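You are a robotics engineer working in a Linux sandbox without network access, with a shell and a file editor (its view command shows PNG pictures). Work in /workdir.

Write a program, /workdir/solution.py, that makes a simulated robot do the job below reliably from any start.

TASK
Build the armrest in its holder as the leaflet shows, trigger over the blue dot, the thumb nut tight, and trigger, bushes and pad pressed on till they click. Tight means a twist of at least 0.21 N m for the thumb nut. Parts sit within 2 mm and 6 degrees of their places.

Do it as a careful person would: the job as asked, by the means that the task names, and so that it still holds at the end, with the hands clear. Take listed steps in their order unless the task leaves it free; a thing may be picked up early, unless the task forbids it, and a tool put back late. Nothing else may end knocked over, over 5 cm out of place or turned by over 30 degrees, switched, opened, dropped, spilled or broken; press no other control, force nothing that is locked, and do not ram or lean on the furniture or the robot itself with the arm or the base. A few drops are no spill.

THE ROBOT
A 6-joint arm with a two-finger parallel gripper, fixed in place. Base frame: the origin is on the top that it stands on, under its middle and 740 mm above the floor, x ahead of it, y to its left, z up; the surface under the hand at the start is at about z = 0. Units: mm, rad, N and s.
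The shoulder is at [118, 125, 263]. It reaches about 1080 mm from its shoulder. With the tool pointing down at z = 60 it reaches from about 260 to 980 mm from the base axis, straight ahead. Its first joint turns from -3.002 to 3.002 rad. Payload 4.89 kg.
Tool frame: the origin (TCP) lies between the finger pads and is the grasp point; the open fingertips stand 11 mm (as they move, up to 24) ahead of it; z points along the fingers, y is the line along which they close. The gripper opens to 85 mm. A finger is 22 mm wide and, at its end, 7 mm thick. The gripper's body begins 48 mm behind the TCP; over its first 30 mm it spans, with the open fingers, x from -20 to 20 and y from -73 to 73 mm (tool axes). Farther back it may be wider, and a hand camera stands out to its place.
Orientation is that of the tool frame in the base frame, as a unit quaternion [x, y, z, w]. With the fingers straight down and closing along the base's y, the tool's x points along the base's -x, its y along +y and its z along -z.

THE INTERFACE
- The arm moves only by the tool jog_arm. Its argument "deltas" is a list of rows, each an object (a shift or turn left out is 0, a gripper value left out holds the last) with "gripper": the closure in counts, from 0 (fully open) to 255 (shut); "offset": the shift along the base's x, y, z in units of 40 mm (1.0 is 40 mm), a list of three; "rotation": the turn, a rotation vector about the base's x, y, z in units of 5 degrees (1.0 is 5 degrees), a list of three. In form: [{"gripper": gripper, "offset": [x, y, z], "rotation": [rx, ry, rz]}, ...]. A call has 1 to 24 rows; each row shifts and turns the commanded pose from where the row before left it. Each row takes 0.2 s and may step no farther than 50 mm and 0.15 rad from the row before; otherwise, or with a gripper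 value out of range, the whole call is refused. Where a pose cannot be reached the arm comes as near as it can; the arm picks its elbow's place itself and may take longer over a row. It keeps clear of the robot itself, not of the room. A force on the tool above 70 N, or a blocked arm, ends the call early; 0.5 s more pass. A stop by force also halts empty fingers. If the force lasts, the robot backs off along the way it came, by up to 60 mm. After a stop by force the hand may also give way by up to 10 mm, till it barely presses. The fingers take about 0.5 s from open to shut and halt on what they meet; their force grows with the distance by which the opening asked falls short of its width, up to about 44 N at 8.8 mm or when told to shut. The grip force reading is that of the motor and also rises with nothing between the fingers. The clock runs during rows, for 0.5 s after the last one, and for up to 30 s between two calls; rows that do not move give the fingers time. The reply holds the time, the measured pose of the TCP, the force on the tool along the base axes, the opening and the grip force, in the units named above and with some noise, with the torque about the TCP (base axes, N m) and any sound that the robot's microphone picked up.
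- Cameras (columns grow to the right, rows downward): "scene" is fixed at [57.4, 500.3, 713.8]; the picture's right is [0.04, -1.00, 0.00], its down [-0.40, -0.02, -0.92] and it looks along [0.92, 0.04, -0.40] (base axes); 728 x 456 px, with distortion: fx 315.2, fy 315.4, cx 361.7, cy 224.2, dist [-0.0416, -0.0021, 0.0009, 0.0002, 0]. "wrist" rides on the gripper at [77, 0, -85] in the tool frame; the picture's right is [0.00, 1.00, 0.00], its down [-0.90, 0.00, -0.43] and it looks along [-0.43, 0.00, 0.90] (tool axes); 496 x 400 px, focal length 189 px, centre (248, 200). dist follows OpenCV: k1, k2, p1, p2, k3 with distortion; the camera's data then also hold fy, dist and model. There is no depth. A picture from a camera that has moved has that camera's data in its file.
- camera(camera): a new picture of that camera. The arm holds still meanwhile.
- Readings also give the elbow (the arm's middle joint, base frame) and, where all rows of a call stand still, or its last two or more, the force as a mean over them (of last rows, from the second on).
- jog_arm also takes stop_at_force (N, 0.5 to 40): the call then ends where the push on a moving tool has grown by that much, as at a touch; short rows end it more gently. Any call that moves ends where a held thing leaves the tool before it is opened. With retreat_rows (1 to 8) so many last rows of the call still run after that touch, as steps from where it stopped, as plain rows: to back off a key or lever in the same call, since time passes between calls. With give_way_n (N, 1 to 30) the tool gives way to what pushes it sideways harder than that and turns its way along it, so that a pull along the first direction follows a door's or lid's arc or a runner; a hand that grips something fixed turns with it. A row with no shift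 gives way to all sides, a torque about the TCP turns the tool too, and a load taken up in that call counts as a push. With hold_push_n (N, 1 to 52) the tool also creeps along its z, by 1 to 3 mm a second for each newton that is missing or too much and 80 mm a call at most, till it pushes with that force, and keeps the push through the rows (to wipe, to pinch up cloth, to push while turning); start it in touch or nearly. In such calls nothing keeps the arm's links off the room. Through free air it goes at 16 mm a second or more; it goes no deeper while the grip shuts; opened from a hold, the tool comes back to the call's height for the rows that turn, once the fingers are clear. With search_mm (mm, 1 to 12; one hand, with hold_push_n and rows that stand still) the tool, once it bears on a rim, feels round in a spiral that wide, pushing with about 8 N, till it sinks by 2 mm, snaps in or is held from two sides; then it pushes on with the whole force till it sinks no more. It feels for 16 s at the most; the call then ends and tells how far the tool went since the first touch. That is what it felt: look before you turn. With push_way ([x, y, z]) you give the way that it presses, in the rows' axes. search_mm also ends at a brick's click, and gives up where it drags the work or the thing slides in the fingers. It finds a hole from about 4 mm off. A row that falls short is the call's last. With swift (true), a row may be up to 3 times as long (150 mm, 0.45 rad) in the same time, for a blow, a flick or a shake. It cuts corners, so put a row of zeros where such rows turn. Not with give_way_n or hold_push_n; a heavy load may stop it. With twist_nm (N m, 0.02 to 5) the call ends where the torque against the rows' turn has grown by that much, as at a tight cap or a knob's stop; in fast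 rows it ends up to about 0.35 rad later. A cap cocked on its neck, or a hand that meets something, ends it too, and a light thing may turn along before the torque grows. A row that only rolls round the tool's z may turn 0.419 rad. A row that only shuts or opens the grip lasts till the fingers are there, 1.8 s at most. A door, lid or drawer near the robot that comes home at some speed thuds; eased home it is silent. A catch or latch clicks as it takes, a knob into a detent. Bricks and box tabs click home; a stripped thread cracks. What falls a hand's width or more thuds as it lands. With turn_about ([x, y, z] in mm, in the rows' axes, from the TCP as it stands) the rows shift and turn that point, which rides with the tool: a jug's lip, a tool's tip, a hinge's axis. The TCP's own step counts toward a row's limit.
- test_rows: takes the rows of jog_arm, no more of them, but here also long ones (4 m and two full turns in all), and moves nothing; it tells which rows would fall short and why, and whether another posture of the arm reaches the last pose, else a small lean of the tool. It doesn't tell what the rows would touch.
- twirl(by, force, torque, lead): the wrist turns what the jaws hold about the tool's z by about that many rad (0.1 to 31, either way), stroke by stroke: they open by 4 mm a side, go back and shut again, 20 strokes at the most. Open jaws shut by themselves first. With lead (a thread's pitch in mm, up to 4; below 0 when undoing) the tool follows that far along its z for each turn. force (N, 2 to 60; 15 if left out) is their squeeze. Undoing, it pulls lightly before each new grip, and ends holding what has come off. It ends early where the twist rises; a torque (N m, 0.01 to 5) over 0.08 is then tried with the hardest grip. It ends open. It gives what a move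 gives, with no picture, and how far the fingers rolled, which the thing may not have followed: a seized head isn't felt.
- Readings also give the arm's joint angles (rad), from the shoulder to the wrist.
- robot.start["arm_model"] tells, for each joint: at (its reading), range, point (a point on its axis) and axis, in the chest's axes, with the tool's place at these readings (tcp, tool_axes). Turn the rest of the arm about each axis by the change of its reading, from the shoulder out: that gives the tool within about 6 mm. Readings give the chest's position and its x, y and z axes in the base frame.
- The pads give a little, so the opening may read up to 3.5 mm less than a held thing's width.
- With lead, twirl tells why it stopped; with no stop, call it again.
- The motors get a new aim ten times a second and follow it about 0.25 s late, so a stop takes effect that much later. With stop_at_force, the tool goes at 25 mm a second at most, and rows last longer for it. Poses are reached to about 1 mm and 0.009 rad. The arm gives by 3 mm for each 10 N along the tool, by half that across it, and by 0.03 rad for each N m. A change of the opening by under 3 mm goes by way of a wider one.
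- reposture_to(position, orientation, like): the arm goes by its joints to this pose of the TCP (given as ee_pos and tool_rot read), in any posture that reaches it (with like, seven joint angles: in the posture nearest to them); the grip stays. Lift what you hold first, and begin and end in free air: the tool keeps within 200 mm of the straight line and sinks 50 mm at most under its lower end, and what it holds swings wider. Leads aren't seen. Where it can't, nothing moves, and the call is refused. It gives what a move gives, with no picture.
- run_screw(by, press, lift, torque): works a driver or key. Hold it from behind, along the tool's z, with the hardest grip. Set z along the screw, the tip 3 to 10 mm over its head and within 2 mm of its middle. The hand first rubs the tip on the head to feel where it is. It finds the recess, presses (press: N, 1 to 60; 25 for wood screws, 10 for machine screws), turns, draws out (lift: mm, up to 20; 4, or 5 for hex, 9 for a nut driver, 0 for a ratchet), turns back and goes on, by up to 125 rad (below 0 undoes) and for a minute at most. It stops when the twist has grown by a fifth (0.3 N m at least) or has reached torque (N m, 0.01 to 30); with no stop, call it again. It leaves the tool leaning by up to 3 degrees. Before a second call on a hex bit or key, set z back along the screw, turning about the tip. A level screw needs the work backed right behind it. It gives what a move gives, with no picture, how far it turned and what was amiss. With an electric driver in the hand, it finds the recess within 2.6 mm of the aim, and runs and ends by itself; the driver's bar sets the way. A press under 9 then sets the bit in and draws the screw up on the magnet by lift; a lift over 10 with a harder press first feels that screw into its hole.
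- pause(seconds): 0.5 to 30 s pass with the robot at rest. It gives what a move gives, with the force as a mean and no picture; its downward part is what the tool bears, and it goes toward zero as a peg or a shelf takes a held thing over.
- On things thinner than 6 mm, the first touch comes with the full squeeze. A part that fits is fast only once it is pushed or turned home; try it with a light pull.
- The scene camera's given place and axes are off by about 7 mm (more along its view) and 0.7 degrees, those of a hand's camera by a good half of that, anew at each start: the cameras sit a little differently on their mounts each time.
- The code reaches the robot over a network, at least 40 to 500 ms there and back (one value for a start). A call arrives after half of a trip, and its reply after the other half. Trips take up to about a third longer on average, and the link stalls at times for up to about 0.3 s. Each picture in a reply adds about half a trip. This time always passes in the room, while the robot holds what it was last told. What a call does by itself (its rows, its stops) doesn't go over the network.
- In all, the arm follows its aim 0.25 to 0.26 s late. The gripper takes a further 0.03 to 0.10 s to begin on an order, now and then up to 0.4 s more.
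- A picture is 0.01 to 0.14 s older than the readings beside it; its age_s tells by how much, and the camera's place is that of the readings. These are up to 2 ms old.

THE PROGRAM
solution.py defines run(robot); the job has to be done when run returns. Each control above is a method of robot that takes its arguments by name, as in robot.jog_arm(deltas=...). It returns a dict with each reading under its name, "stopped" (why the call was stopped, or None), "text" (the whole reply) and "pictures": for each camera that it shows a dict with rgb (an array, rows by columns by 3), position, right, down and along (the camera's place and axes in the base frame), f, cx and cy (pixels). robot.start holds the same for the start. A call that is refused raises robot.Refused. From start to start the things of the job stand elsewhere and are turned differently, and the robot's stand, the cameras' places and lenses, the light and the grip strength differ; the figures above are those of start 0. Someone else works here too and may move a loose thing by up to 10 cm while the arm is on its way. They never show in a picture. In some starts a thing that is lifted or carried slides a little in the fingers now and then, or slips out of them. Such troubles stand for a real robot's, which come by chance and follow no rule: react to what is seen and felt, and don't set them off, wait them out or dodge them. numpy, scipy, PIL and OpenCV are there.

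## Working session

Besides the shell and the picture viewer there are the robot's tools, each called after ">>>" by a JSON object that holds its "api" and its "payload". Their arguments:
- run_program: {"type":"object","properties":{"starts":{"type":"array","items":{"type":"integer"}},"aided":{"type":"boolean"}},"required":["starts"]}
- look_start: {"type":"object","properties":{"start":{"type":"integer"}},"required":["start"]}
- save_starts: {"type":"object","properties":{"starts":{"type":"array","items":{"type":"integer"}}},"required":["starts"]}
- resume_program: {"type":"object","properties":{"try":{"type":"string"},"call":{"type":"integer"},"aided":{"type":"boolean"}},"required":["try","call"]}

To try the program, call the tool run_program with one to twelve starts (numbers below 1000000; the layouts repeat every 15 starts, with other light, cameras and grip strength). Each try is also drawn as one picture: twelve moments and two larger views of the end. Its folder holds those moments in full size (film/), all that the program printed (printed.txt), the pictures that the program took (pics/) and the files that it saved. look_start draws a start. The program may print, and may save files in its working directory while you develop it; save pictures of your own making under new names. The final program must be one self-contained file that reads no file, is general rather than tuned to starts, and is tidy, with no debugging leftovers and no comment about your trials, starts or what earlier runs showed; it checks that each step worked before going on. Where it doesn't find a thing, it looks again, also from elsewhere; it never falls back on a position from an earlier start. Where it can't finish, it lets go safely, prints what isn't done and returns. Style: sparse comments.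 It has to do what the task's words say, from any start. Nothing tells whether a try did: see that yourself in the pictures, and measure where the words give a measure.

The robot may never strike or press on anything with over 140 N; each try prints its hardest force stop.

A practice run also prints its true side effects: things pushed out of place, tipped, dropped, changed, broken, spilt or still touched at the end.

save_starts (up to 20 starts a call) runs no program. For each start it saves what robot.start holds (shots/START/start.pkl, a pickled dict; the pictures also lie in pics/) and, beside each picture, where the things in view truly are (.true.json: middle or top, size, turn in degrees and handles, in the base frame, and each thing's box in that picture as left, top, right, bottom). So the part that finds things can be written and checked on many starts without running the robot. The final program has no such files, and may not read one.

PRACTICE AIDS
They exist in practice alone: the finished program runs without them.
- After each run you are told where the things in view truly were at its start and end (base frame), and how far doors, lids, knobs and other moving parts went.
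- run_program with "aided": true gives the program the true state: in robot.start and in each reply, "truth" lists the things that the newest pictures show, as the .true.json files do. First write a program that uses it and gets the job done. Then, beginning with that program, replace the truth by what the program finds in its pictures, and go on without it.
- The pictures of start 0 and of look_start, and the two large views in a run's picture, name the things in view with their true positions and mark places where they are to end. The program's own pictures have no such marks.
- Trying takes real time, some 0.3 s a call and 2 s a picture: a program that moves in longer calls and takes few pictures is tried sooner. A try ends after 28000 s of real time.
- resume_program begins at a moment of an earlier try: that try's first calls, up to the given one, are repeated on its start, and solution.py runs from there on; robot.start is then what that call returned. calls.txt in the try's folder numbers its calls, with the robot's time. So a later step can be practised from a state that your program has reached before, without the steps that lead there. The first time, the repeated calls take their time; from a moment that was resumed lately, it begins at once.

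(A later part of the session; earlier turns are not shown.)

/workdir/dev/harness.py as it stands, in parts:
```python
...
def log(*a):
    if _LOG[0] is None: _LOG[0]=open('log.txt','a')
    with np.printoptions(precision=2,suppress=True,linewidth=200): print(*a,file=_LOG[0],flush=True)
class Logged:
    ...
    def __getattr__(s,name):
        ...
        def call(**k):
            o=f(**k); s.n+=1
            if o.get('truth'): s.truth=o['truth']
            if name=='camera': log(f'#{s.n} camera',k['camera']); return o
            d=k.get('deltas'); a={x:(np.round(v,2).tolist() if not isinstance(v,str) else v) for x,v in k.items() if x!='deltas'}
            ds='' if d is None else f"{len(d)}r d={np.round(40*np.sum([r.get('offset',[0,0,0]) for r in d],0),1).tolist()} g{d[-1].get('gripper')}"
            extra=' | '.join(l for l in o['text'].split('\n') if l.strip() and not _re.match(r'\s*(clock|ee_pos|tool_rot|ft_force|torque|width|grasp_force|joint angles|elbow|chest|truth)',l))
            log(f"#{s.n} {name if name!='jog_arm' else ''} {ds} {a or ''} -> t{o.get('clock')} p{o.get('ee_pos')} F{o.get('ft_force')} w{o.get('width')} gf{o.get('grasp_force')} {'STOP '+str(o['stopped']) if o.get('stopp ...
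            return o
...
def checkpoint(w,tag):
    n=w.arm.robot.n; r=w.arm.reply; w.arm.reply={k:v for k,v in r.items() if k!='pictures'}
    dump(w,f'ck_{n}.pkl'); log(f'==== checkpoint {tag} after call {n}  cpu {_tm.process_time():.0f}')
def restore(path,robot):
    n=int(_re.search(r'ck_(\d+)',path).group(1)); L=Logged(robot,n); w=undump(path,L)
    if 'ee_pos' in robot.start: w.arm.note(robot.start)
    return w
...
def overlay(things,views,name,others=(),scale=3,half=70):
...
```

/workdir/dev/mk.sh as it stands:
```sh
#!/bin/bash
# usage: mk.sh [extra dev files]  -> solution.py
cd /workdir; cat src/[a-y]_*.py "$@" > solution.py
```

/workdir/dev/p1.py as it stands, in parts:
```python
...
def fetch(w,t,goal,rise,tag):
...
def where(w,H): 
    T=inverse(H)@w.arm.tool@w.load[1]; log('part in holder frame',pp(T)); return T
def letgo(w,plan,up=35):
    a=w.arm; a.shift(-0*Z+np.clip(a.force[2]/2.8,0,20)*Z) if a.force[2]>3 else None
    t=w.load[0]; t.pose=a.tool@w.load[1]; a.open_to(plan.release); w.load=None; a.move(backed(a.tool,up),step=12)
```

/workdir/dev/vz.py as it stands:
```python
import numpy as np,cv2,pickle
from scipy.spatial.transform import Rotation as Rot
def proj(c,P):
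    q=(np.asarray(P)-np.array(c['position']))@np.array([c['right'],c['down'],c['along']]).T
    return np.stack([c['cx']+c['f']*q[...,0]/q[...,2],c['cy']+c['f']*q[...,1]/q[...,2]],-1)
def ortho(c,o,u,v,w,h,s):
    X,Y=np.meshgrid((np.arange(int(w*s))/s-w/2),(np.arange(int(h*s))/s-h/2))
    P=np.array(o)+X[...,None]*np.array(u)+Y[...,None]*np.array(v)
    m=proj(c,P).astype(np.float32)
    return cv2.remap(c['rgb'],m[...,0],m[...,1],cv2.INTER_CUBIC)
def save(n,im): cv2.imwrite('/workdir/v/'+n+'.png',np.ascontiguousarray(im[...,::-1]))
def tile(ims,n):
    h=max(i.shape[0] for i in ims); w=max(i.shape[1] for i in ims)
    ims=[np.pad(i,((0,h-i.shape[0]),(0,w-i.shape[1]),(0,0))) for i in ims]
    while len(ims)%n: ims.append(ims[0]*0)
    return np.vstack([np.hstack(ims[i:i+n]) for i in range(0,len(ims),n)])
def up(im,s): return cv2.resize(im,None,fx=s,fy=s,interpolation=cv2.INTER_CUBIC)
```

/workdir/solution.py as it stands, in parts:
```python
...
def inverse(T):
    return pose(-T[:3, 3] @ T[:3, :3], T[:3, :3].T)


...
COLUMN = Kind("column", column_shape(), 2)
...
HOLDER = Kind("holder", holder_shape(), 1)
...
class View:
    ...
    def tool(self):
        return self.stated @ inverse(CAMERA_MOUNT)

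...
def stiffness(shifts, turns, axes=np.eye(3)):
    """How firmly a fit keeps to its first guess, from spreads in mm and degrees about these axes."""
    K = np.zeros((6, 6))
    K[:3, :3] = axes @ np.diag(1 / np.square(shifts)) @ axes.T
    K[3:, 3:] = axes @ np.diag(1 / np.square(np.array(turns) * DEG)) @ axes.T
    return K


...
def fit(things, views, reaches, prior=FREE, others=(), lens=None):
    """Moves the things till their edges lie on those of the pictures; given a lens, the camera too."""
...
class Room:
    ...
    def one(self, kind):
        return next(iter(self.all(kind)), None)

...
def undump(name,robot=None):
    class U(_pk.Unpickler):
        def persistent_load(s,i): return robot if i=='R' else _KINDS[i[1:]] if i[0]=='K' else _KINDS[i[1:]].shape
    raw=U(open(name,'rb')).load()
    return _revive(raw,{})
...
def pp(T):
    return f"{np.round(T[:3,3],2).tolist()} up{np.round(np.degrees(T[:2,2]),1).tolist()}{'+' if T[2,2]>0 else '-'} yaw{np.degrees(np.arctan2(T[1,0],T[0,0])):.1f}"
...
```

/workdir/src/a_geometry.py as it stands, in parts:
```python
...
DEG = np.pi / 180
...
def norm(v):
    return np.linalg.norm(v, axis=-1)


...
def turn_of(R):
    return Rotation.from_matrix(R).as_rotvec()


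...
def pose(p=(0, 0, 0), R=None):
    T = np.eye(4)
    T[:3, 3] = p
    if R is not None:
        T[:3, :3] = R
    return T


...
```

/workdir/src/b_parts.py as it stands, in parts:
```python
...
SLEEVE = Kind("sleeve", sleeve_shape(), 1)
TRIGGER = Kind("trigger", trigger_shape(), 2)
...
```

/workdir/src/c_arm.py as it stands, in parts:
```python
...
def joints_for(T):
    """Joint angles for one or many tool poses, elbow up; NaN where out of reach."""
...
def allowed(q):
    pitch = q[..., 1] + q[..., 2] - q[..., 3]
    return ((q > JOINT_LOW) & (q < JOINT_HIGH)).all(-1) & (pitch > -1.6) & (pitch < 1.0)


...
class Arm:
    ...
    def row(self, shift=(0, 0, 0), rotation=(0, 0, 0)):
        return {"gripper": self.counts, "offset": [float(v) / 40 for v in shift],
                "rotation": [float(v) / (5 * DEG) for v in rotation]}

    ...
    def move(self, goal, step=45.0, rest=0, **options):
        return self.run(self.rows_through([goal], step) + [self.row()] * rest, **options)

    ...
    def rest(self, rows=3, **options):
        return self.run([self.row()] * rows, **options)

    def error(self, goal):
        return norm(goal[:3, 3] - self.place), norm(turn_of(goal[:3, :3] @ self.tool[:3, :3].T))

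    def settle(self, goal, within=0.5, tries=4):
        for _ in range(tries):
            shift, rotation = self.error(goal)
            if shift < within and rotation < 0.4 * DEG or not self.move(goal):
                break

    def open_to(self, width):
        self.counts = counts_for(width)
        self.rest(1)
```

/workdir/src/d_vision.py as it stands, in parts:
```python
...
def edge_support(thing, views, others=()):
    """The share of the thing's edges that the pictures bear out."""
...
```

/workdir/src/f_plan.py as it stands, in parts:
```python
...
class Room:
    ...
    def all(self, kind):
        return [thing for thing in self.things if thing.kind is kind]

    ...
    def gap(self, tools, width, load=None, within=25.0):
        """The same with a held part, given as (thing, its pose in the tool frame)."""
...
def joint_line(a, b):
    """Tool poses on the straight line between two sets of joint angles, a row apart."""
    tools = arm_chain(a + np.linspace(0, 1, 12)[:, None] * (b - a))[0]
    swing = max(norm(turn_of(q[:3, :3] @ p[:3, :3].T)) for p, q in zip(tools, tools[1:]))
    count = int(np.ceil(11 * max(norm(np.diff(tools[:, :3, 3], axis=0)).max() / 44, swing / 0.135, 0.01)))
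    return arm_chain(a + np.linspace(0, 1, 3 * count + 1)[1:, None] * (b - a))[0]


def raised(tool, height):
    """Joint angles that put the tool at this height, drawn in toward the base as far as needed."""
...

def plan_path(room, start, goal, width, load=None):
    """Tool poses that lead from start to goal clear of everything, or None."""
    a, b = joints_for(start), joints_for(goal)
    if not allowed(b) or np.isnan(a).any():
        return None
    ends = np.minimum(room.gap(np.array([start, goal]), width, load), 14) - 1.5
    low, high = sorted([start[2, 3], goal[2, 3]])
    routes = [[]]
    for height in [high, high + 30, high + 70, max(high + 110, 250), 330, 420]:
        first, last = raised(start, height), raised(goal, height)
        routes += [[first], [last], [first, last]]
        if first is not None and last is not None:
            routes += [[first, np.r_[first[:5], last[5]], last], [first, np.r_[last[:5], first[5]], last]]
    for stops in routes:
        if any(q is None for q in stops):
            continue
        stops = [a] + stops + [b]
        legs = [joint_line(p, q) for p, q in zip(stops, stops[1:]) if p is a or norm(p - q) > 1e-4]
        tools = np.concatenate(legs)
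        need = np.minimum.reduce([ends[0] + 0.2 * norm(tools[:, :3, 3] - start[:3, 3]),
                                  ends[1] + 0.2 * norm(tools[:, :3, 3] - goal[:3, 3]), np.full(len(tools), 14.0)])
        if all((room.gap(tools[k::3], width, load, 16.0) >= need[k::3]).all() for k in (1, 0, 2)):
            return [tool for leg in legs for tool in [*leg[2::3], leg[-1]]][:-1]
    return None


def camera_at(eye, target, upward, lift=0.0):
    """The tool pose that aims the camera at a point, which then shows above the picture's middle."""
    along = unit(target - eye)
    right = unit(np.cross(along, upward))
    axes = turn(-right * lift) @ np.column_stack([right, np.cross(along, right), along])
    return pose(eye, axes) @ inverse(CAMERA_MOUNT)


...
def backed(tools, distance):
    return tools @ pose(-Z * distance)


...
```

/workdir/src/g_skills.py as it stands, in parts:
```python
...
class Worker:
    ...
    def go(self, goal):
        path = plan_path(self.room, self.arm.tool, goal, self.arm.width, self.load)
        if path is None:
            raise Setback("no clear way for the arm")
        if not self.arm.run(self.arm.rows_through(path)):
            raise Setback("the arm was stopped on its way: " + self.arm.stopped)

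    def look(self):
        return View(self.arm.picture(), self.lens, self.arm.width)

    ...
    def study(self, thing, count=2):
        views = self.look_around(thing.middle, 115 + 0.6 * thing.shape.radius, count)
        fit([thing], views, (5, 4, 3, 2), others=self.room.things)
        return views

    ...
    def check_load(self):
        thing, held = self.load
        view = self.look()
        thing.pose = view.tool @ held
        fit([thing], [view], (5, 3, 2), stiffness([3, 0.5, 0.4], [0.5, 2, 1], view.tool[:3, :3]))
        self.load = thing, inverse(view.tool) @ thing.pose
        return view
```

```bash
cd /workdir; sed -i 's/(clock|ee_pos|/(clock|joints allow|stopped in|ee_pos|/' dev/harness.py; cd runs/008_start7; sed 's/| joints allow.*//' log.txt | cut -c1-220; cp held.png ../../v/a.png
```

```text
#30  4r d=[0.0, 0.0, -20.0] g255  -> t46.5 p[510.1, -239.5, 140.2] F[-0.4, -0.3, -1.1] w21.0 gf20.8  joints allow a turn about the tool's z of: [3.665, -2.269]
part in holder frame [-0.29, 0.3, 26.07] up[0.1, -0.2]+ yaw179.9
#31  4r d=[0.0, 0.0, -1.5] g255  -> t47.9 p[510.3, -239.4, 138.9] F[1.2, 0.4, -1.9] w21.0 gf20.6  mean force: [-0.22, 0.04, -1.98] 
part in holder frame [-0.1, 0.63, 24.77] up[0.1, -0.3]+ yaw179.9
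[ 0.   -0.01 -0.02]
#32  4r d=[0.0, 0.0, -1.5] g255  -> t49.2 p[510.0, -239.5, 136.6] F[0.0, -0.9, -1.8] w21.0 gf21.2  mean force: [-0.04, -0.04, -2.03] 
part in holder frame [-0.41, 0.54, 22.47] up[0.1, -0.3]+ yaw179.9
[-0.04  0.03  0.01]
#33  4r d=[0.0, 0.0, -1.5] g255  -> t50.6 p[510.1, -239.5, 134.6] F[-0.1, 0.2, -1.6] w21.0 gf20.5  mean force: [-0.06, -0.32, -2.24] 
part in holder frame [-0.32, 0.55, 20.47] up[0.1, -0.3]+ yaw179.9
[-0.01  0.05  0.01]
#34  4r d=[0.0, 0.0, -1.5] g255  -> t52.0 p[509.8, -239.5, 133.4] F[0.0, -0.4, -2.3] w21.0 gf20.8  mean force: [-0.13, 0.0, -2.01] 
part in holder frame [-0.63, 0.56, 19.27] up[0.1, -0.3]+ yaw179.9
[ 0.01 -0.01 -0.02]
#35  4r d=[0.0, 0.0, -1.5] g255  -> t53.4 p[510.1, -239.4, 131.7] F[0.5, 0.1, -2.0] w21.0 gf20.6  mean force: [-0.28, -0.12, -2.26] 
part in holder frame [-0.34, 0.67, 17.57] up[0.1, -0.3]+ yaw179.9
[-0.01 -0.02  0.04]
#36  4r d=[0.0, 0.0, -1.5] g255  -> t54.8 p[510.1, -239.6, 129.8] F[-0.4, -0.8, -1.3] w21.0 gf21.0  mean force: [-0.35, 0.12, -1.72] 
part in holder frame [-0.35, 0.48, 15.67] up[0.1, -0.3]+ yaw179.9
[0.02 0.01 0.01]
#37  4r d=[0.0, 0.0, -1.5] g255  -> t56.1 p[510.0, -239.7, 129.4] F[-0.4, 0.0, -1.4] w21.0 gf21.2  mean force: [0.21, -0.19, -2.11] 
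part in holder frame [-0.45, 0.38, 15.27] up[0.1, -0.3]+ yaw179.9
[-0.02 -0.01 -0.03]
#38  4r d=[0.0, 0.0, -1.5] g255  -> t57.5 p[510.2, -239.2, 128.1] F[0.1, -1.3, -1.2] w21.0 gf20.7  mean force: [-0.12, -1.52, -1.49] 
part in holder frame [-0.25, 0.43, 13.97] up[0.1, -0.1]+ yaw179.9
[-0.13 -0.02 -0.01]
#39  4r d=[0.0, 0.0, -1.5] g255  -> t58.9 p[510.0, -239.4, 126.5] F[-0.4, -0.5, -1.0] w21.0 gf21.0  mean force: [0.17, -0.83, -1.65] 
part in holder frame [-0.46, 0.46, 12.37] up[0.1, -0.2]+ yaw179.9
[-0.05  0.01 -0.02]
#40  4r d=[0.0, 0.0, -1.5] g255  -> t60.3 p[509.6, -239.6, 126.4] F[1.1, -0.1, 2.7] w21.0 gf20.7  mean force: [0.7, -0.01, 1.78] 
part in holder frame [-0.86, 0.49, 12.28] up[0.1, -0.3]+ yaw179.9
[ 0.02  0.03 -0.02]
#41  4r d=[0.0, 0.0, -1.5] g255  -> t61.7 p[510.3, -239.7, 126.3] F[-1.5, -0.4, 5.5] w21.0 gf20.3  mean force: [-1.72, 0.54, 5.09] 
part in holder frame [-0.39, 0.39, 12.17] up[0.2, -0.3]+ yaw179.9
[ 0.03  0.11 -0.03]
#42  4r d=[0.0, 0.0, -1.5] g255  -> t63.1 p[510.0, -239.9, 126.3] F[1.4, 1.3, 6.8] w21.0 gf20.8  mean force: [1.45, 0.77, 7.65] 
part in holder frame [-0.46, 0.19, 12.17] up[0.1, -0.3]+ yaw179.9
[ 0.07  0.06 -0.02]
#43  4r d=[0.0, 0.0, -1.5] g255  -> t64.5 p[510.2, -239.6, 126.2] F[-0.4, -0.3, 10.1] w21.0 gf21.3  mean force: [-1.2, -0.82, 9.63] 
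part in holder frame [-0.26, 0.26, 12.07] up[0.1, -0.2]+ yaw179.9
[-0.01  0.08 -0.04]
#44  4r d=[0.0, 0.0, -1.5] g255  -> t65.8 p[510.4, -239.6, 126.2] F[-3.4, -0.2, 14.6] w21.0 gf21.0  mean force: [-2.43, -0.54, 14.87] 
part in holder frame [-0.06, 0.04, 12.07] up[0.1, -0.1]+ yaw179.9
[0.   0.07 0.  ]
#45 camera wrist
held seen [3.78, -0.08, 114.12] up[-1.5, 0.2]- yaw-0.0
```

View /workdir/v/a.png

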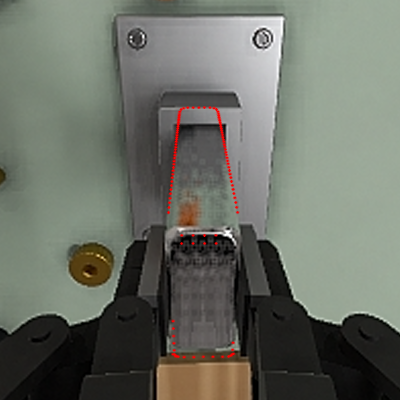

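```bash
cd /workdir; ls runs/007_start7/pics runs/008_start7/pics; cat > dev/d2.py <<'E'
import sys; sys.path.insert(0,'/workdir'); sys.path.insert(0,'dev')
from solution import *
import json
from vz import *
def pic(p):
    d=json.load(open(p+'.json')); d['rgb']=cv2.imread(p+'.png')[...,::-1].copy(); return d
if __name__=='__main__':
    w=undump('runs/007_start7/ck_29.pkl'); c=w.room.one(COLUMN); ims=[]
    for p in sys.argv[1:]:
        v=View(pic(p),w.lens,21); c.pose=v.tool@w.load[1]
        fit([c],[v],(6,5,3,2,2),stiffness([3,.5,5],[.5,2,1],v.tool[:3,:3]),others=[w.room.one(HOLDER)]); print(pp(inverse(v.tool)@c.pose))
        ims.append(up(v.rgb[140:340,198:298],4))
    save('a',np.hstack(ims))
E
python3 dev/d2.py runs/007_start7/pics/020_wrist runs/007_start7/pics/023_wrist $(ls runs/008_start7/pics/*wrist.png | tail -1 | sed 's/.png//')
```

```text
runs/007_start7/pics:
000_scene.json
000_scene.png
000_wrist.json
000_wrist.png
002_wrist.json
002_wrist.png
005_wrist.json
005_wrist.png
008_wrist.json
008_wrist.png
010_wrist.json
010_wrist.png
013_wrist.json
013_wrist.png
025_wrist.json
025_wrist.png
029_wrist.json
029_wrist.png
045_wrist.json
045_wrist.png

runs/008_start7/pics:
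056_wrist.json
056_wrist.pngTraceback (most recent call last):
  File "/workdir/dev/d2.py", line 10, in <module>
    v=View(pic(p),w.lens,21); c.pose=v.tool@w.load[1]
           ~~~^^^
  File "/workdir/dev/d2.py", line 6, in pic
    d=json.load(open(p+'.json')); d['rgb']=cv2.imread(p+'.png')[...,::-1].copy(); return d
                ~~~~^^^^^^^^^^^
FileNotFoundError: [Errno 2] No such file or directory: 'runs/007_start7/pics/020_wrist.json'
```

View /workdir/v/a.png

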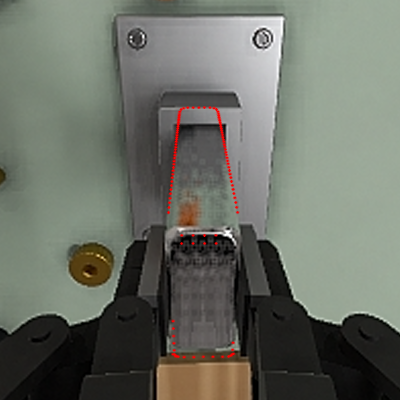

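```bash
cd /workdir; python3 dev/d2.py runs/007_start7/pics/025_wrist runs/007_start7/pics/029_wrist runs/008_start7/pics/056_wrist; sed -n '18,31p' runs/007_start7/calls.txt
```

```text
[0.04, 0.59, 114.37] up[0.2, -0.3]- yaw0.2
[1.29, 0.32, 114.07] up[-0.3, -0.1]- yaw0.1
[-0.44, 0.5, 111.99] up[1.1, -0.2]- yaw0.1
18 34.9 s jog_arm
19 35.9 s jog_arm
20 36.0 s camera
21 37.2 s jog_arm
22 40.2 s jog_arm
23 40.3 s camera
24 41.1 s jog_arm
25 41.9 s jog_arm
26 42.7 s jog_arm
27 43.5 s jog_arm
28 44.3 s jog_arm
29 45.1 s jog_arm
30 47.3 s jog_arm
31 64.3 s jog_arm
```

View /workdir/v/a.png

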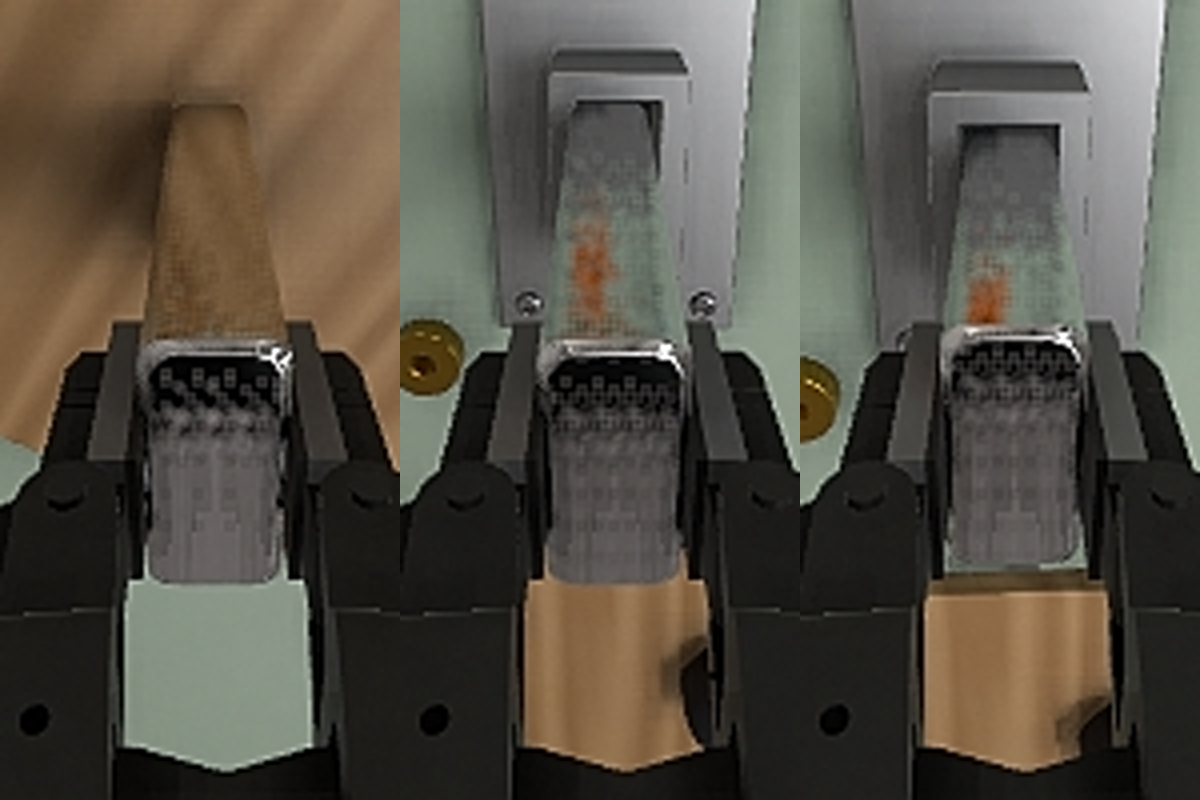

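```bash
cd /workdir; python3 - <<'E'
s=open('src/f_plan.py').read()
old=s[s.index("def plan_path"):s.index("def camera_at")]
new='''def plan_path(room, start, goal, width, load=None):
    """Tool poses that lead from start to goal clear of everything, or None."""
    a, b = joints_for(start), joints_for(goal)
    if not allowed(b) or np.isnan(a).any():
        return None
    ends = np.minimum(room.gap(np.array([start, goal]), width, load), 14) - 1.5
    high = max(start[2, 3], goal[2, 3])
    routes = [[]]
    for height in [high, high + 30, high + 70, max(high + 110, 250), 330, 420]:
        first, last = raised(start, height), raised(goal, height)
        routes += [[first], [last], [first, last]]
        if first is not None and last is not None:
            routes += [[first, np.r_[first[:5], last[5]], last], [first, np.r_[last[:5], first[5]], last]]
    for margin, stops in itertools.product((14.0, 6.0), routes):
        if any(q is None for q in stops):
            continue
        stops = [a] + stops + [b]
        legs = [joint_line(p, q) for p, q in zip(stops, stops[1:]) if p is a or norm(p - q) > 1e-4]
        tools = np.concatenate(legs)
        need = np.minimum.reduce([ends[0] + margin / 70 * norm(tools[:, :3, 3] - start[:3, 3]),
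                                  ends[1] + margin / 70 * norm(tools[:, :3, 3] - goal[:3, 3])]).clip(None, margin)
        if all((room.gap(tools[k::3], width, load, 16.0) >= need[k::3]).all() for k in (1, 0, 2)):
            return [tool for leg in legs for tool in [*leg[2::3], leg[-1]]][:-1]
    return None


'''
s=s.replace(old,new); open('src/f_plan.py','w').write(s)
s=open('src/c_arm.py').read()
old=s[s.index("    def settle"):s.index("    def open_to")]
new='''    def settle(self, goal, within=0.5, tries=5):
        """Creeps up to a pose; small steps are damped, since the joints have some play."""
        for _ in range(tries):
            shift, rotation = goal[:3, 3] - self.place, turn_of(goal[:3, :3] @ self.tool[:3, :3].T)
            askew = norm(rotation) > 0.5 * DEG
            if norm(shift * [1, 1, 0.6]) < within and not askew:
                break
            if not self.run([self.row(shift * (0.9 if norm(shift) > 1.5 else 0.7), 0.8 * askew * rotation)]):
                break

'''
s=s.replace(old,new).replace('''    def error(self, goal):
        return norm(goal[:3, 3] - self.place), norm(turn_of(goal[:3, :3] @ self.tool[:3, :3].T))

''','')
open('src/c_arm.py','w').write(s)
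s=open('src/g_skills.py').read()
s=s.replace("fit([thing], [view], (5, 3, 2), stiffness([3, 0.5, 0.4], [0.5, 2, 1], view.tool[:3, :3]))","fit([thing], [view], (8, 5, 3, 2), stiffness([0.3, 0.1, 5], [0.2, 1, 0.3], view.tool[:3, :3]), self.room.things)")
open('src/g_skills.py','w').write(s)
E
cat >> dev/p1.py <<'E'
def seen(w,tag,H):
    v=w.check_load(); log('held seen',pp(w.load[1])); overlay([w.load[0]],[v],tag,w.room.things); return where(w,H)
def creep(w,H,step,n,limit):
    for i in range(n):
        w.arm.shift(-Z*step,rest=2); where(w,H)
        if w.arm.force[2]>limit: break
def show(w,t,H,tag):
    views=w.study(t,2); log(tag,pp(inverse(H)@t.pose),edge_support(t,views,w.room.things)); overlay([t],views,tag,w.room.things); w.arm.rest(1); checkpoint(w,tag)
E
cat > dev/t2.py <<'E'
def run(robot):
    w=restore('/workdir/runs/007_start7/ck_34.pkl',robot); R=w.room; a=w.arm; H=R.one(HOLDER).pose
    c=R.one(COLUMN); c.pose=H@pose([0,0,8]); show(w,c,H,'column_in')
    s=R.one(SLEEVE); plan=fetch(w,s,H@pose([0,0,56]),82,'sleeve'); checkpoint(w,'sleeve hover')
    a.shift(-Z*95,step=5,stop_at_force=5); where(w,H); creep(w,H,1.5,12,12); seen(w,'sleeve_down',H)
    letgo(w,plan); show(w,s,H,'sleeve_in')
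    t=R.one(TRIGGER); plan=fetch(w,t,s.pose@pose([80,0,52]),45,'trigger'); checkpoint(w,'trigger hover')
    a.shift(-Z*55,step=5,stop_at_force=4); where(w,s.pose); seen(w,'trigger_touch',s.pose); creep(w,s.pose,1.5,16,25); seen(w,'trigger_down',s.pose)
    letgo(w,plan); show(w,t,s.pose,'trigger_in')
E
cat > dev/sh.py <<'E'
import sys,glob,cv2,numpy as np
sys.path.insert(0,'/workdir/dev')
from vz import *
d=sorted(glob.glob('/workdir/runs/'+sys.argv[1]+'*'))[-1]; ims=[]
for n in sys.argv[2:]:
    for f in sorted(glob.glob(f'{d}/{n}.png')):
        im=cv2.imread(f)[...,::-1]; ims+=[im[:,i:i+400] for i in range(0,im.shape[1],400)] if im.shape[1]%400==0 else [im]
save('a',tile(ims,4 if ims[0].shape[1]==400 else 3))
E
dev/mk.sh dev/harness.py dev/p1.py dev/t2.py
```

```text
(no output)
```

>>> {"api": "resume_program", "payload": {"try": "007_start7", "call": 34}}

```text
start 7: the program ran to its end; ended at 173 s after 86 calls; force stops 0; side effects: none; picture: runs/009_start7/film.png
truly, at the start (base frame, mm): armrest column middle [819.0, -277.0, 72.0], turned -148.0 degrees; armrest sleeve middle [703.0, -420.0, 56.0], turned 156.0 degrees; ball plunger middle [217.0, -379.0, 20.0], turned -62.0 degrees; ball plunger middle [530.0, -364.0, 8.0], turned 13.0 degrees; glide ring middle [170.0, -260.0, 26.0], turned -180.0 degrees; swivel plate middle [428.0, -398.0, 9.0], turned 108.0 degrees; steel washer middle [350.0, -335.0, 25.0], turned -180.0 degrees; height trigger middle [398.0, -197.0, 22.0], turned 15.0 degrees; thumb nut middle [594.0, -312.0, 6.0], turned 109.0 degrees; pad bush middle [418.0, -256.0, 8.0], turned 164.0 degrees; pad bush middle [314.0, -227.0, 20.0], turned 57.0 degrees; soft arm pad middle [818.0, -118.0, 23.0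], turned 46.0 degrees; sleeve board middle [809.0, -265.0, 19.0], turned -177.0 degrees
truly, at the end (base frame, mm): armrest column middle [510.0, -240.0, 68.0], turned -180.0 degrees; armrest sleeve middle [533.0, -240.0, 113.0], turned -180.0 degrees; ball plunger middle [217.0, -379.0, 20.0], turned -62.0 degrees; ball plunger middle [530.0, -364.0, 8.0], turned 13.0 degrees; glide ring middle [170.0, -260.0, 26.0], turned -180.0 degrees; swivel plate middle [428.0, -398.0, 9.0], turned 108.0 degrees; steel washer middle [350.0, -335.0, 25.0], turned -180.0 degrees; height trigger middle [589.0, -240.0, 132.0], turned 0.0 degrees; thumb nut middle [594.0, -312.0, 6.0], turned 109.0 degrees; pad bush middle [418.0, -256.0, 8.0], turned 164.0 degrees; pad bush middle [314.0, -227.0, 20.0], turned 57.0 degrees; soft arm pad middle [818.0, -118.0, 23.0], turned 46.0 degrees; sleeve board middle [809.0, -265.0, 19.0], turned -177.0 degrees; small parts board middle [260.0, -340.0, 15.0], turned -180.0 degrees
```

```bash
cd /workdir; cat > dev/lg.sh <<'E'
#!/bin/bash
f=$(ls -d /workdir/runs/$1* | tail -1)/log.txt
sed -e 's/| *joints allow[^|]*//; s/joints allow[^|]*//; s/STOP stopped in row \([0-9]*\): the force on the tool changed[^|]*/STOPF\1/; s/, /,/g; s/stop_at_force/saf/; s/mean force:/mF/; s/part in holder frame/  part/' $f | cut -c1-${2:-200}
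E
chmod +x dev/lg.sh; dev/lg.sh 009; python3 dev/sh.py 009 sleeve_study sleeve_held1 sleeve_down sleeve_in trigger_study trigger_held1 trigger_touch trigger_in
```

```text
#35  17r d=[30.6,37.4,-41.3] g138  -> t67.4 p[543.0,-205.6,118.2] F[-0.1,1.2,-0.5] w39.8 gf0.0  
#36 camera wrist
#37  15r d=[-64.9,0.2,0.5] g138  -> t71.4 p[476.7,-205.3,115.8] F[0.1,-0.3,-0.1] w39.8 gf0.0  
#38 camera wrist
column_in [-0.12,0.16,8.26] up[0.3,-0.3]+ yaw-0.3 0.7671548856445268
#39  1r d=[0.0,0.0,0.0] g138  -> t72.4 p[476.5,-205.3,115.8] F[-0.6,0.1,-0.1] w39.8 gf0.1  mF [-0.18,-0.03,0.11]
==== checkpoint column_in after call 39  cpu 1
#40  13r d=[239.2,-207.6,13.5] g138  -> t76.0 p[713.5,-410.9,129.8] F[0.4,-1.3,0.2] w39.8 gf0.0  
#41 camera wrist
#42  12r d=[34.6,4.7,-16.0] g138  -> t79.1 p[751.5,-406.9,115.3] F[0.2,-0.9,0.0] w39.8 gf0.2  
#43 camera wrist
sleeve study [681.5,-410.9,0.0] up[0.0,0.0]+ yaw-24.0 -> [681.01,-410.89,-0.03] up[0.3,-0.0]+ yaw-24.1 support 0.8029159885822036
plan 0.03417849540710449 [0.0,0.0,91.74] up[0.0,0.0]- yaw180.0 62.0 62.0
#44  1r d=[0.0,0.0,0.0] g70  -> t80.4 p[751.4,-406.9,115.4] F[0.8,-0.9,0.5] w61.5 gf0.1  mF [0.38,0.27,0.1]
#45  6r d=[-70.2,-3.9,11.5] g70  -> t82.2 p[681.1,-411.0,127.2] F[0.6,-0.5,0.1] w61.5 gf0.1  
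#46  3r d=[-0.0,0.2,-27.3] g70 {'saf': 6} -> t83.8 p[681.5,-411.4,98.9] F[0.0,-0.6,0.8] w61.5 gf0.0  
#47  2r d=[-0.4,0.6,-7.0] g70 {'saf': 6} -> t84.8 p[679.8,-411.3,92.2] F[0.5,-0.3,-0.4] w61.5 gf0.0  
#48  1r d=[0.9,0.3,-0.2] g70  -> t85.6 p[681.1,-410.2,92.5] F[0.3,0.0,0.1] w61.5 gf0.0  
#49  1r d=[-0.0,-0.4,-0.4] g70  -> t86.4 p[681.1,-410.3,92.5] F[0.0,-0.5,0.0] w61.5 gf0.1  
#50  1r d=[-0.0,-0.4,-0.4] g70  -> t87.2 p[681.1,-411.4,92.4] F[-0.3,-0.7,-0.8] w61.5 gf0.0  
#51  1r d=[-0.0,0.4,-0.4] g70  -> t88.8 p[680.9,-411.3,91.5] F[0.6,-0.8,0.8] w61.5 gf0.0  
#52  1r d=[0.1,0.3,0.3] g70  -> t90.3 p[680.9,-411.3,91.5] F[-0.7,0.2,0.6] w61.5 gf0.1  
#53  1r d=[0.0,0.0,0.0] g255  -> t91.8 p[680.9,-411.2,91.8] F[-1.2,1.1,-0.4] w44.1 gf20.6  mF [-0.06,0.4,0.39]
#54  2r d=[0.0,0.0,0.0] g255  -> t92.8 p[680.9,-411.2,91.8] F[0.0,0.1,0.0] w44.1 gf21.1  mF [-0.04,0.55,0.0]
held [-0.58,0.47,91.66] up[0.4,-0.0]- yaw-179.8
#55 camera wrist
held seen [-0.63,0.47,91.51] up[0.7,-0.2]- yaw180.0
#56  3r d=[0.0,0.0,25.0] g255  -> t94.1 p[681.5,-410.1,115.8] F[1.0,0.2,-2.7] w44.1 gf20.8  
#57  11r d=[-171.6,170.6,113.8] g255  -> t97.8 p[507.6,-239.7,231.0] F[-0.1,-0.6,-1.9] w44.1 gf20.8  
#58 camera wrist
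held seen [-0.51,0.51,91.48] up[0.6,-0.2]- yaw180.0
#59  1r d=[2.0,0.2,-1.3] g255  -> t99.5 p[509.7,-239.8,229.5] F[-0.9,0.3,-0.6] w44.1 gf20.6  
#60  1r d=[0.1,0.3,0.0] g255  -> t100.3 p[509.7,-239.8,229.5] F[-0.4,0.5,-1.3] w44.1 gf20.6  
#61  1r d=[0.1,0.3,0.0] g255  -> t101.1 p[509.7,-239.8,229.5] F[-0.6,-0.3,-1.8] w44.1 gf21.1  
#62  1r d=[0.1,0.3,0.0] g255  -> t101.8 p[510.2,-239.1,229.1] F[0.4,-0.8,-2.2] w44.1 gf20.7  
#63  1r d=[-0.3,-0.2,0.3] g255  -> t102.6 p[510.2,-239.2,229.5] F[-0.1,0.3,-1.1] w44.1 gf20.5  
#64  1r d=[-0.3,-0.2,0.0] g255  -> t103.4 p[510.2,-239.2,229.4] F[0.0,-0.1,-1.8] w44.1 gf20.9  
==== checkpoint sleeve hover after call 64  cpu 2
#65  19r d=[0.0,0.0,-95.0] g255 {'saf': 5} -> t107.6 p[510.7,-239.1,148.6] F[-0.7,-0.1,0.0] w44.1 gf21.2 STOPF18
  part [0.79,0.44,57.03] up[0.1,-0.1]+ yaw-0.2
#66  3r d=[0.0,0.0,-1.5] g255  -> t108.8 p[511.2,-239.4,148.6] F[-4.0,0.5,6.7] w44.1 gf21.3  mF [-4.1,0.18,5.67]
  part [1.11,0.14,57.03] up[0.2,-0.1]+ yaw-0.2
#67  3r d=[0.0,0.0,-1.5] g255  -> t110.0 p[510.8,-239.6,148.5] F[-2.7,0.0,8.1] w44.1 gf20.3  mF [-3.27,0.53,8.09]
  part [0.71,-0.06,56.93] up[0.2,-0.1]+ yaw-0.2
#68  3r d=[0.0,0.0,-1.5] g255  -> t111.2 p[510.7,-239.7,148.5] F[-2.9,1.3,10.2] w44.1 gf20.8  mF [-3.16,0.85,10.45]
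  part [0.79,-0.16,56.93] up[0.1,-0.1]+ yaw-0.2
#69  3r d=[0.0,0.0,-1.5] g255  -> t112.3 p[510.7,-240.1,148.4] F[-4.6,2.5,14.8] w44.1 gf20.0  mF [-3.8,1.92,15.37]
  part [0.98,-0.37,56.83] up[-0.1,-0.2]+ yaw-0.2
#70 camera wrist
held seen [-0.06,0.55,91.3] up[0.1,-0.3]- yaw179.9
  part [0.58,-0.32,57.04] up[0.4,-0.2]+ yaw-0.1
#71  1r d=[0.0,0.0,5.3] g255  -> t113.3 p[510.6,-239.0,148.4] F[-1.0,-0.7,2.9] w44.1 gf20.8  
#72  1r d=[0.0,0.0,0.0] g70  -> t115.1 p[510.6,-239.1,148.4] F[0.5,-0.8,-0.5] w61.5 gf0.0  mF [-0.14,-0.3,-0.01]
#73  3r d=[0.1,0.3,35.0] g70  -> t116.3 p[509.7,-238.6,182.9] F[-0.6,0.2,0.5] w61.5 gf0.0  
#74  2r d=[39.4,-0.5,3.3] g70  -> t117.4 p[548.4,-238.0,186.3] F[-0.3,0.2,0.2] w61.5 gf0.1  
#75 camera wrist
#76  19r d=[-0.2,44.5,-15.7] g70  -> t122.0 p[548.5,-194.6,170.9] F[0.3,-0.6,0.0] w61.5 gf0.0  
#77 camera wrist
sleeve_in [-0.01,0.36,57.22] up[0.6,-0.5]+ yaw-0.2 0.8527173647813543
#78  1r d=[0.0,0.0,0.0] g70  -> t122.9 p[548.6,-194.6,170.9] F[-0.3,-0.9,0.1] w61.5 gf0.0  mF [0.15,0.08,0.01]
==== checkpoint sleeve_in after call 78  cpu 2
#79  13r d=[-150.5,27.6,-103.8] g70  -> t126.2 p[400.3,-166.1,67.0] F[-0.3,-0.1,0.9] w61.5 gf0.1  
#80 camera wrist
#81  12r d=[21.2,8.1,-15.5] g70  -> t129.4 p[420.2,-158.5,50.5] F[-0.2,0.8,-0.5] w61.5 gf0.0  
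#82 camera wrist
trigger study [398.6,-197.2,0.0] up[0.0,0.0]+ yaw15.0 -> [398.5,-197.06,-0.55] up[-0.1,-0.2]+ yaw14.8 support 0.7662461509690386
plan 0.0555417537689209 [0.0,0.0,59.25] up[0.0,0.0]- yaw180.0 42.0 42.0
#83  1r d=[0.0,0.0,0.0] g129  -> t130.7 p[420.2,-158.4,50.3] F[0.1,-0.1,-0.1] w42.5 gf0.1  mF [0.07,0.05,0.19]
#84  8r d=[-22.5,-38.9,43.6] g129  -> t132.9 p[397.4,-196.9,95.4] F[-0.5,-0.2,-0.1] w42.5 gf0.0  
#85  3r d=[0.4,-0.3,-28.5] g129 {'saf': 6} -> t134.6 p[397.4,-197.5,67.9] F[0.4,0.4,0.7] w42.5 gf0.0  
#86  3r d=[0.4,0.4,-9.0] g129 {'saf': 6} -> t135.8 p[399.7,-197.7,58.7] F[-0.2,0.7,-0.8] w42.5 gf0.1  
#87  1r d=[-1.7,0.5,0.2] g129  -> t136.6 p[397.4,-197.4,58.8] F[-0.4,-0.1,0.5] w42.5 gf0.0  
#88  1r d=[0.0,0.0,0.0] g255  -> t138.1 p[397.5,-197.4,58.9] F[-0.8,-0.6,1.2] w23.8 gf21.0  mF [0.21,-0.15,0.41]
#89  2r d=[0.0,0.0,0.0] g255  -> t139.1 p[397.5,-197.4,58.9] F[0.8,-0.5,0.3] w23.8 gf21.0  mF [0.01,-0.29,0.49]
held [-0.14,0.28,59.23] up[-0.2,-0.1]- yaw-179.9
#90 camera wrist
held seen [-0.34,0.19,58.88] up[0.1,-0.1]- yaw-179.9
#91  3r d=[0.0,0.0,25.0] g255  -> t140.4 p[396.6,-198.2,83.8] F[-0.7,0.6,-0.6] w23.8 gf20.9  
#92  12r d=[193.5,-42.0,129.0] g255  -> t143.5 p[588.6,-239.9,214.8] F[-0.6,-0.6,1.4] w23.8 gf20.8  
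#93 camera wrist
held seen [-0.32,0.17,58.77] up[0.0,-0.1]- yaw-180.0
#94  1r d=[1.3,-0.2,-2.0] g255  -> t144.4 p[590.8,-240.2,211.7] F[0.4,0.7,0.6] w23.8 gf20.3  
#95  1r d=[-0.6,0.0,0.6] g255  -> t145.2 p[590.7,-240.3,211.7] F[-0.9,-0.2,-0.5] w23.8 gf21.0  
#96  1r d=[-0.5,0.1,0.6] g255  -> t146.0 p[590.3,-240.3,210.4] F[0.7,0.2,-1.2] w23.8 gf20.6  
#97  1r d=[-0.3,0.1,2.0] g255  -> t146.8 p[590.6,-239.7,213.0] F[0.3,0.5,-0.6] w23.8 gf20.7  
#98  1r d=[-0.4,-0.3,-0.3] g255  -> t147.6 p[589.6,-239.8,213.0] F[-0.2,0.5,-0.2] w23.8 gf21.3  
#99  1r d=[0.3,-0.2,-0.3] g255  -> t148.4 p[589.6,-239.5,211.6] F[-0.4,-0.5,-0.3] w23.8 gf21.0  
==== checkpoint trigger hover after call 99  cpu 3
#100  11r d=[0.0,0.0,-55.0] g255 {'saf': 4} -> t151.2 p[591.4,-239.9,167.6] F[0.0,-0.6,-2.7] w23.8 gf20.5 STOPF11
  part [81.59,0.24,51.98] up[-0.2,0.0]+ yaw-0.3
#101 camera wrist
held seen [-0.25,0.17,59.07] up[-0.2,-0.1]- yaw-180.0
  part [81.51,0.22,51.69] up[0.0,0.0]+ yaw-0.3
#102  3r d=[0.0,0.0,-1.5] g255  -> t152.5 p[591.5,-239.9,167.3] F[1.9,0.6,2.5] w23.8 gf20.5  mF [1.42,0.4,1.76]
  part [81.5,0.22,51.39] up[0.2,0.0]+ yaw-0.3
#103  3r d=[0.0,0.0,-1.5] g255  -> t153.7 p[591.3,-240.0,167.3] F[2.8,0.9,5.0] w23.8 gf21.0  mF [2.53,0.41,4.36]
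  part [81.3,0.12,51.39] up[0.2,0.0]+ yaw-0.3
#104  3r d=[0.0,0.0,-1.5] g255  -> t154.9 p[591.4,-240.1,167.2] F[3.0,0.2,7.1] w23.8 gf21.1  mF [2.79,0.49,6.58]
  part [81.4,0.02,51.29] up[0.2,0.0]+ yaw-0.3
#105  3r d=[0.0,0.0,-1.5] g255  -> t156.1 p[591.9,-239.6,167.0] F[3.3,0.0,10.8] w23.8 gf20.6  mF [3.72,0.04,10.96]
  part [81.78,0.4,51.09] up[0.3,0.1]+ yaw-0.2
#106  3r d=[0.0,0.0,-1.5] g255  -> t157.2 p[591.9,-239.4,166.9] F[4.6,-0.3,12.5] w23.8 gf20.6  mF [4.94,-0.02,13.35]
  part [81.9,0.48,50.99] up[0.2,0.2]+ yaw-0.2
#107  3r d=[0.0,0.0,-1.5] g255  -> t158.4 p[592.3,-240.0,166.6] F[5.3,0.4,14.5] w23.8 gf20.9  mF [5.41,0.19,15.05]
  part [82.42,-0.12,50.7] up[0.0,0.2]+ yaw-0.2
#108  3r d=[0.0,0.0,-1.5] g255  -> t159.6 p[593.2,-240.0,166.0] F[5.7,-0.2,18.4] w23.8 gf20.9  mF [5.44,-0.06,18.38]
  part [83.44,-0.23,50.1] up[-0.1,0.4]+ yaw-0.2
#109  3r d=[0.0,0.0,-1.5] g255  -> t160.8 p[593.3,-240.0,165.8] F[5.7,-0.3,22.8] w23.8 gf20.4  mF [5.79,0.22,21.61]
  part [83.66,-0.23,49.9] up[-0.2,0.4]+ yaw-0.2
#110  3r d=[0.0,0.0,-1.5] g255  -> t162.0 p[593.5,-239.7,165.6] F[5.6,-0.4,25.0] w23.8 gf21.0  mF [5.31,-0.67,24.15]
  part [83.74,-0.05,49.7] up[-0.1,0.5]+ yaw-0.2
#111  3r d=[0.0,0.0,-1.5] g255  -> t163.2 p[593.6,-240.0,165.5] F[6.0,-0.1,26.3] w23.8 gf20.9  mF [4.99,0.32,26.55]
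  part [83.84,-0.23,49.6] up[-0.1,0.4]+ yaw-0.2
#112 camera wrist
held seen [-0.07,0.17,58.92] up[-0.9,-0.1]- yaw-180.0
  part [83.68,-0.24,49.74] up[0.6,0.4]+ yaw-0.2
#113  1r d=[0.0,0.0,9.4] g255  -> t164.1 p[592.4,-239.5,166.4] F[4.6,-1.1,8.2] w23.8 gf21.3  
#114  1r d=[0.0,0.0,0.0] g129  -> t165.5 p[592.2,-239.5,166.4] F[0.0,-0.7,0.8] w42.1 gf0.1  mF [-0.13,-0.14,0.24]
#115  3r d=[-0.1,0.1,35.0] g129  -> t166.7 p[591.0,-239.3,196.5] F[1.0,-0.5,0.1] w42.1 gf0.0  
#116  4r d=[32.0,-0.2,-22.1] g129  -> t168.2 p[622.7,-238.8,174.8] F[0.1,-1.1,-0.2] w42.1 gf0.1  
#117 camera wrist
#118  14r d=[9.3,22.8,-16.1] g129  -> t171.8 p[629.8,-215.7,159.7] F[-0.3,0.1,0.7] w42.1 gf0.1  
#119 camera wrist
trigger_in [81.96,2.43,47.26] up[1.2,-2.7]+ yaw0.3 0.4145802900143704
#120  1r d=[0.0,0.0,0.0] g129  -> t172.7 p[629.8,-215.7,159.9] F[-0.2,-0.5,0.0] w42.1 gf0.1  mF [-0.11,-0.12,-0.22]
==== checkpoint trigger_in after call 120  cpu 3
```

View /workdir/v/a.png

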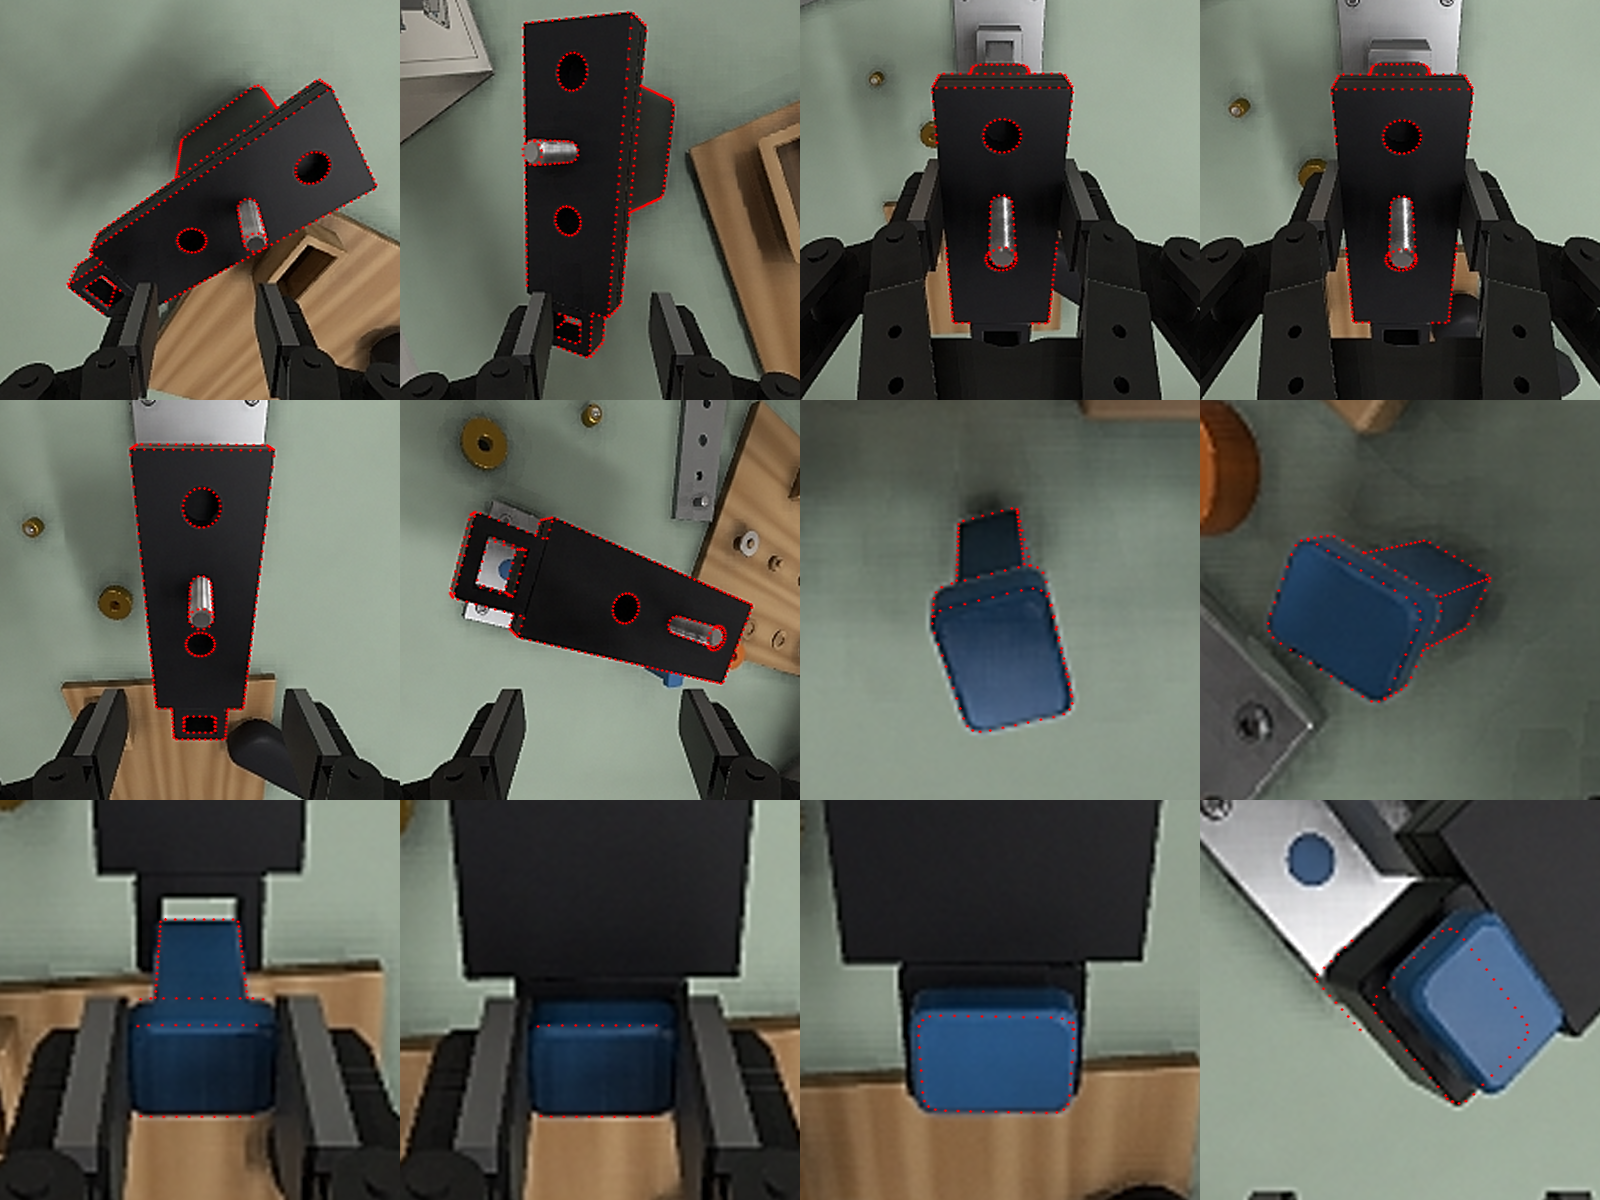

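```bash
cd /workdir; cat > dev/t2.py <<'E'
def run(robot):
    w=restore('/workdir/runs/009_start7/ck_99.pkl',robot); R=w.room; a=w.arm; H=R.one(HOLDER).pose
    s=R.one(SLEEVE); t=R.one(TRIGGER)
    a.shift(-Z*38,step=5,stop_at_force=4); where(w,H)
    creep(w,H,1.0,9,3)
    for f in (10,20,30,40,50):
        a.rest(5,hold_push_n=f); where(w,H)
        if a.clicks: break
    log(a.reply['text'])
    a.rest(5,hold_push_n=1); where(w,H)
    t.pose=a.tool@w.load[1]; a.open_to(42); w.load=None; a.move(backed(a.tool,35),step=12)
    s.pose=H@pose([0,0,57]); t.pose=s.pose@pose([80,0,52])
    for eye in ([0,-150,25],[110,-100,20]):
        w.go(camera_at(t.middle+eye+Z*30,t.middle+Z*15,Z,15*DEG)); overlay([t,s],[w.look()],'side%d'%eye[0],R.things)
    a.rest(1); checkpoint(w,'trigger')
E
dev/mk.sh dev/harness.py dev/p1.py dev/t2.py
```

```text
(no output)
```

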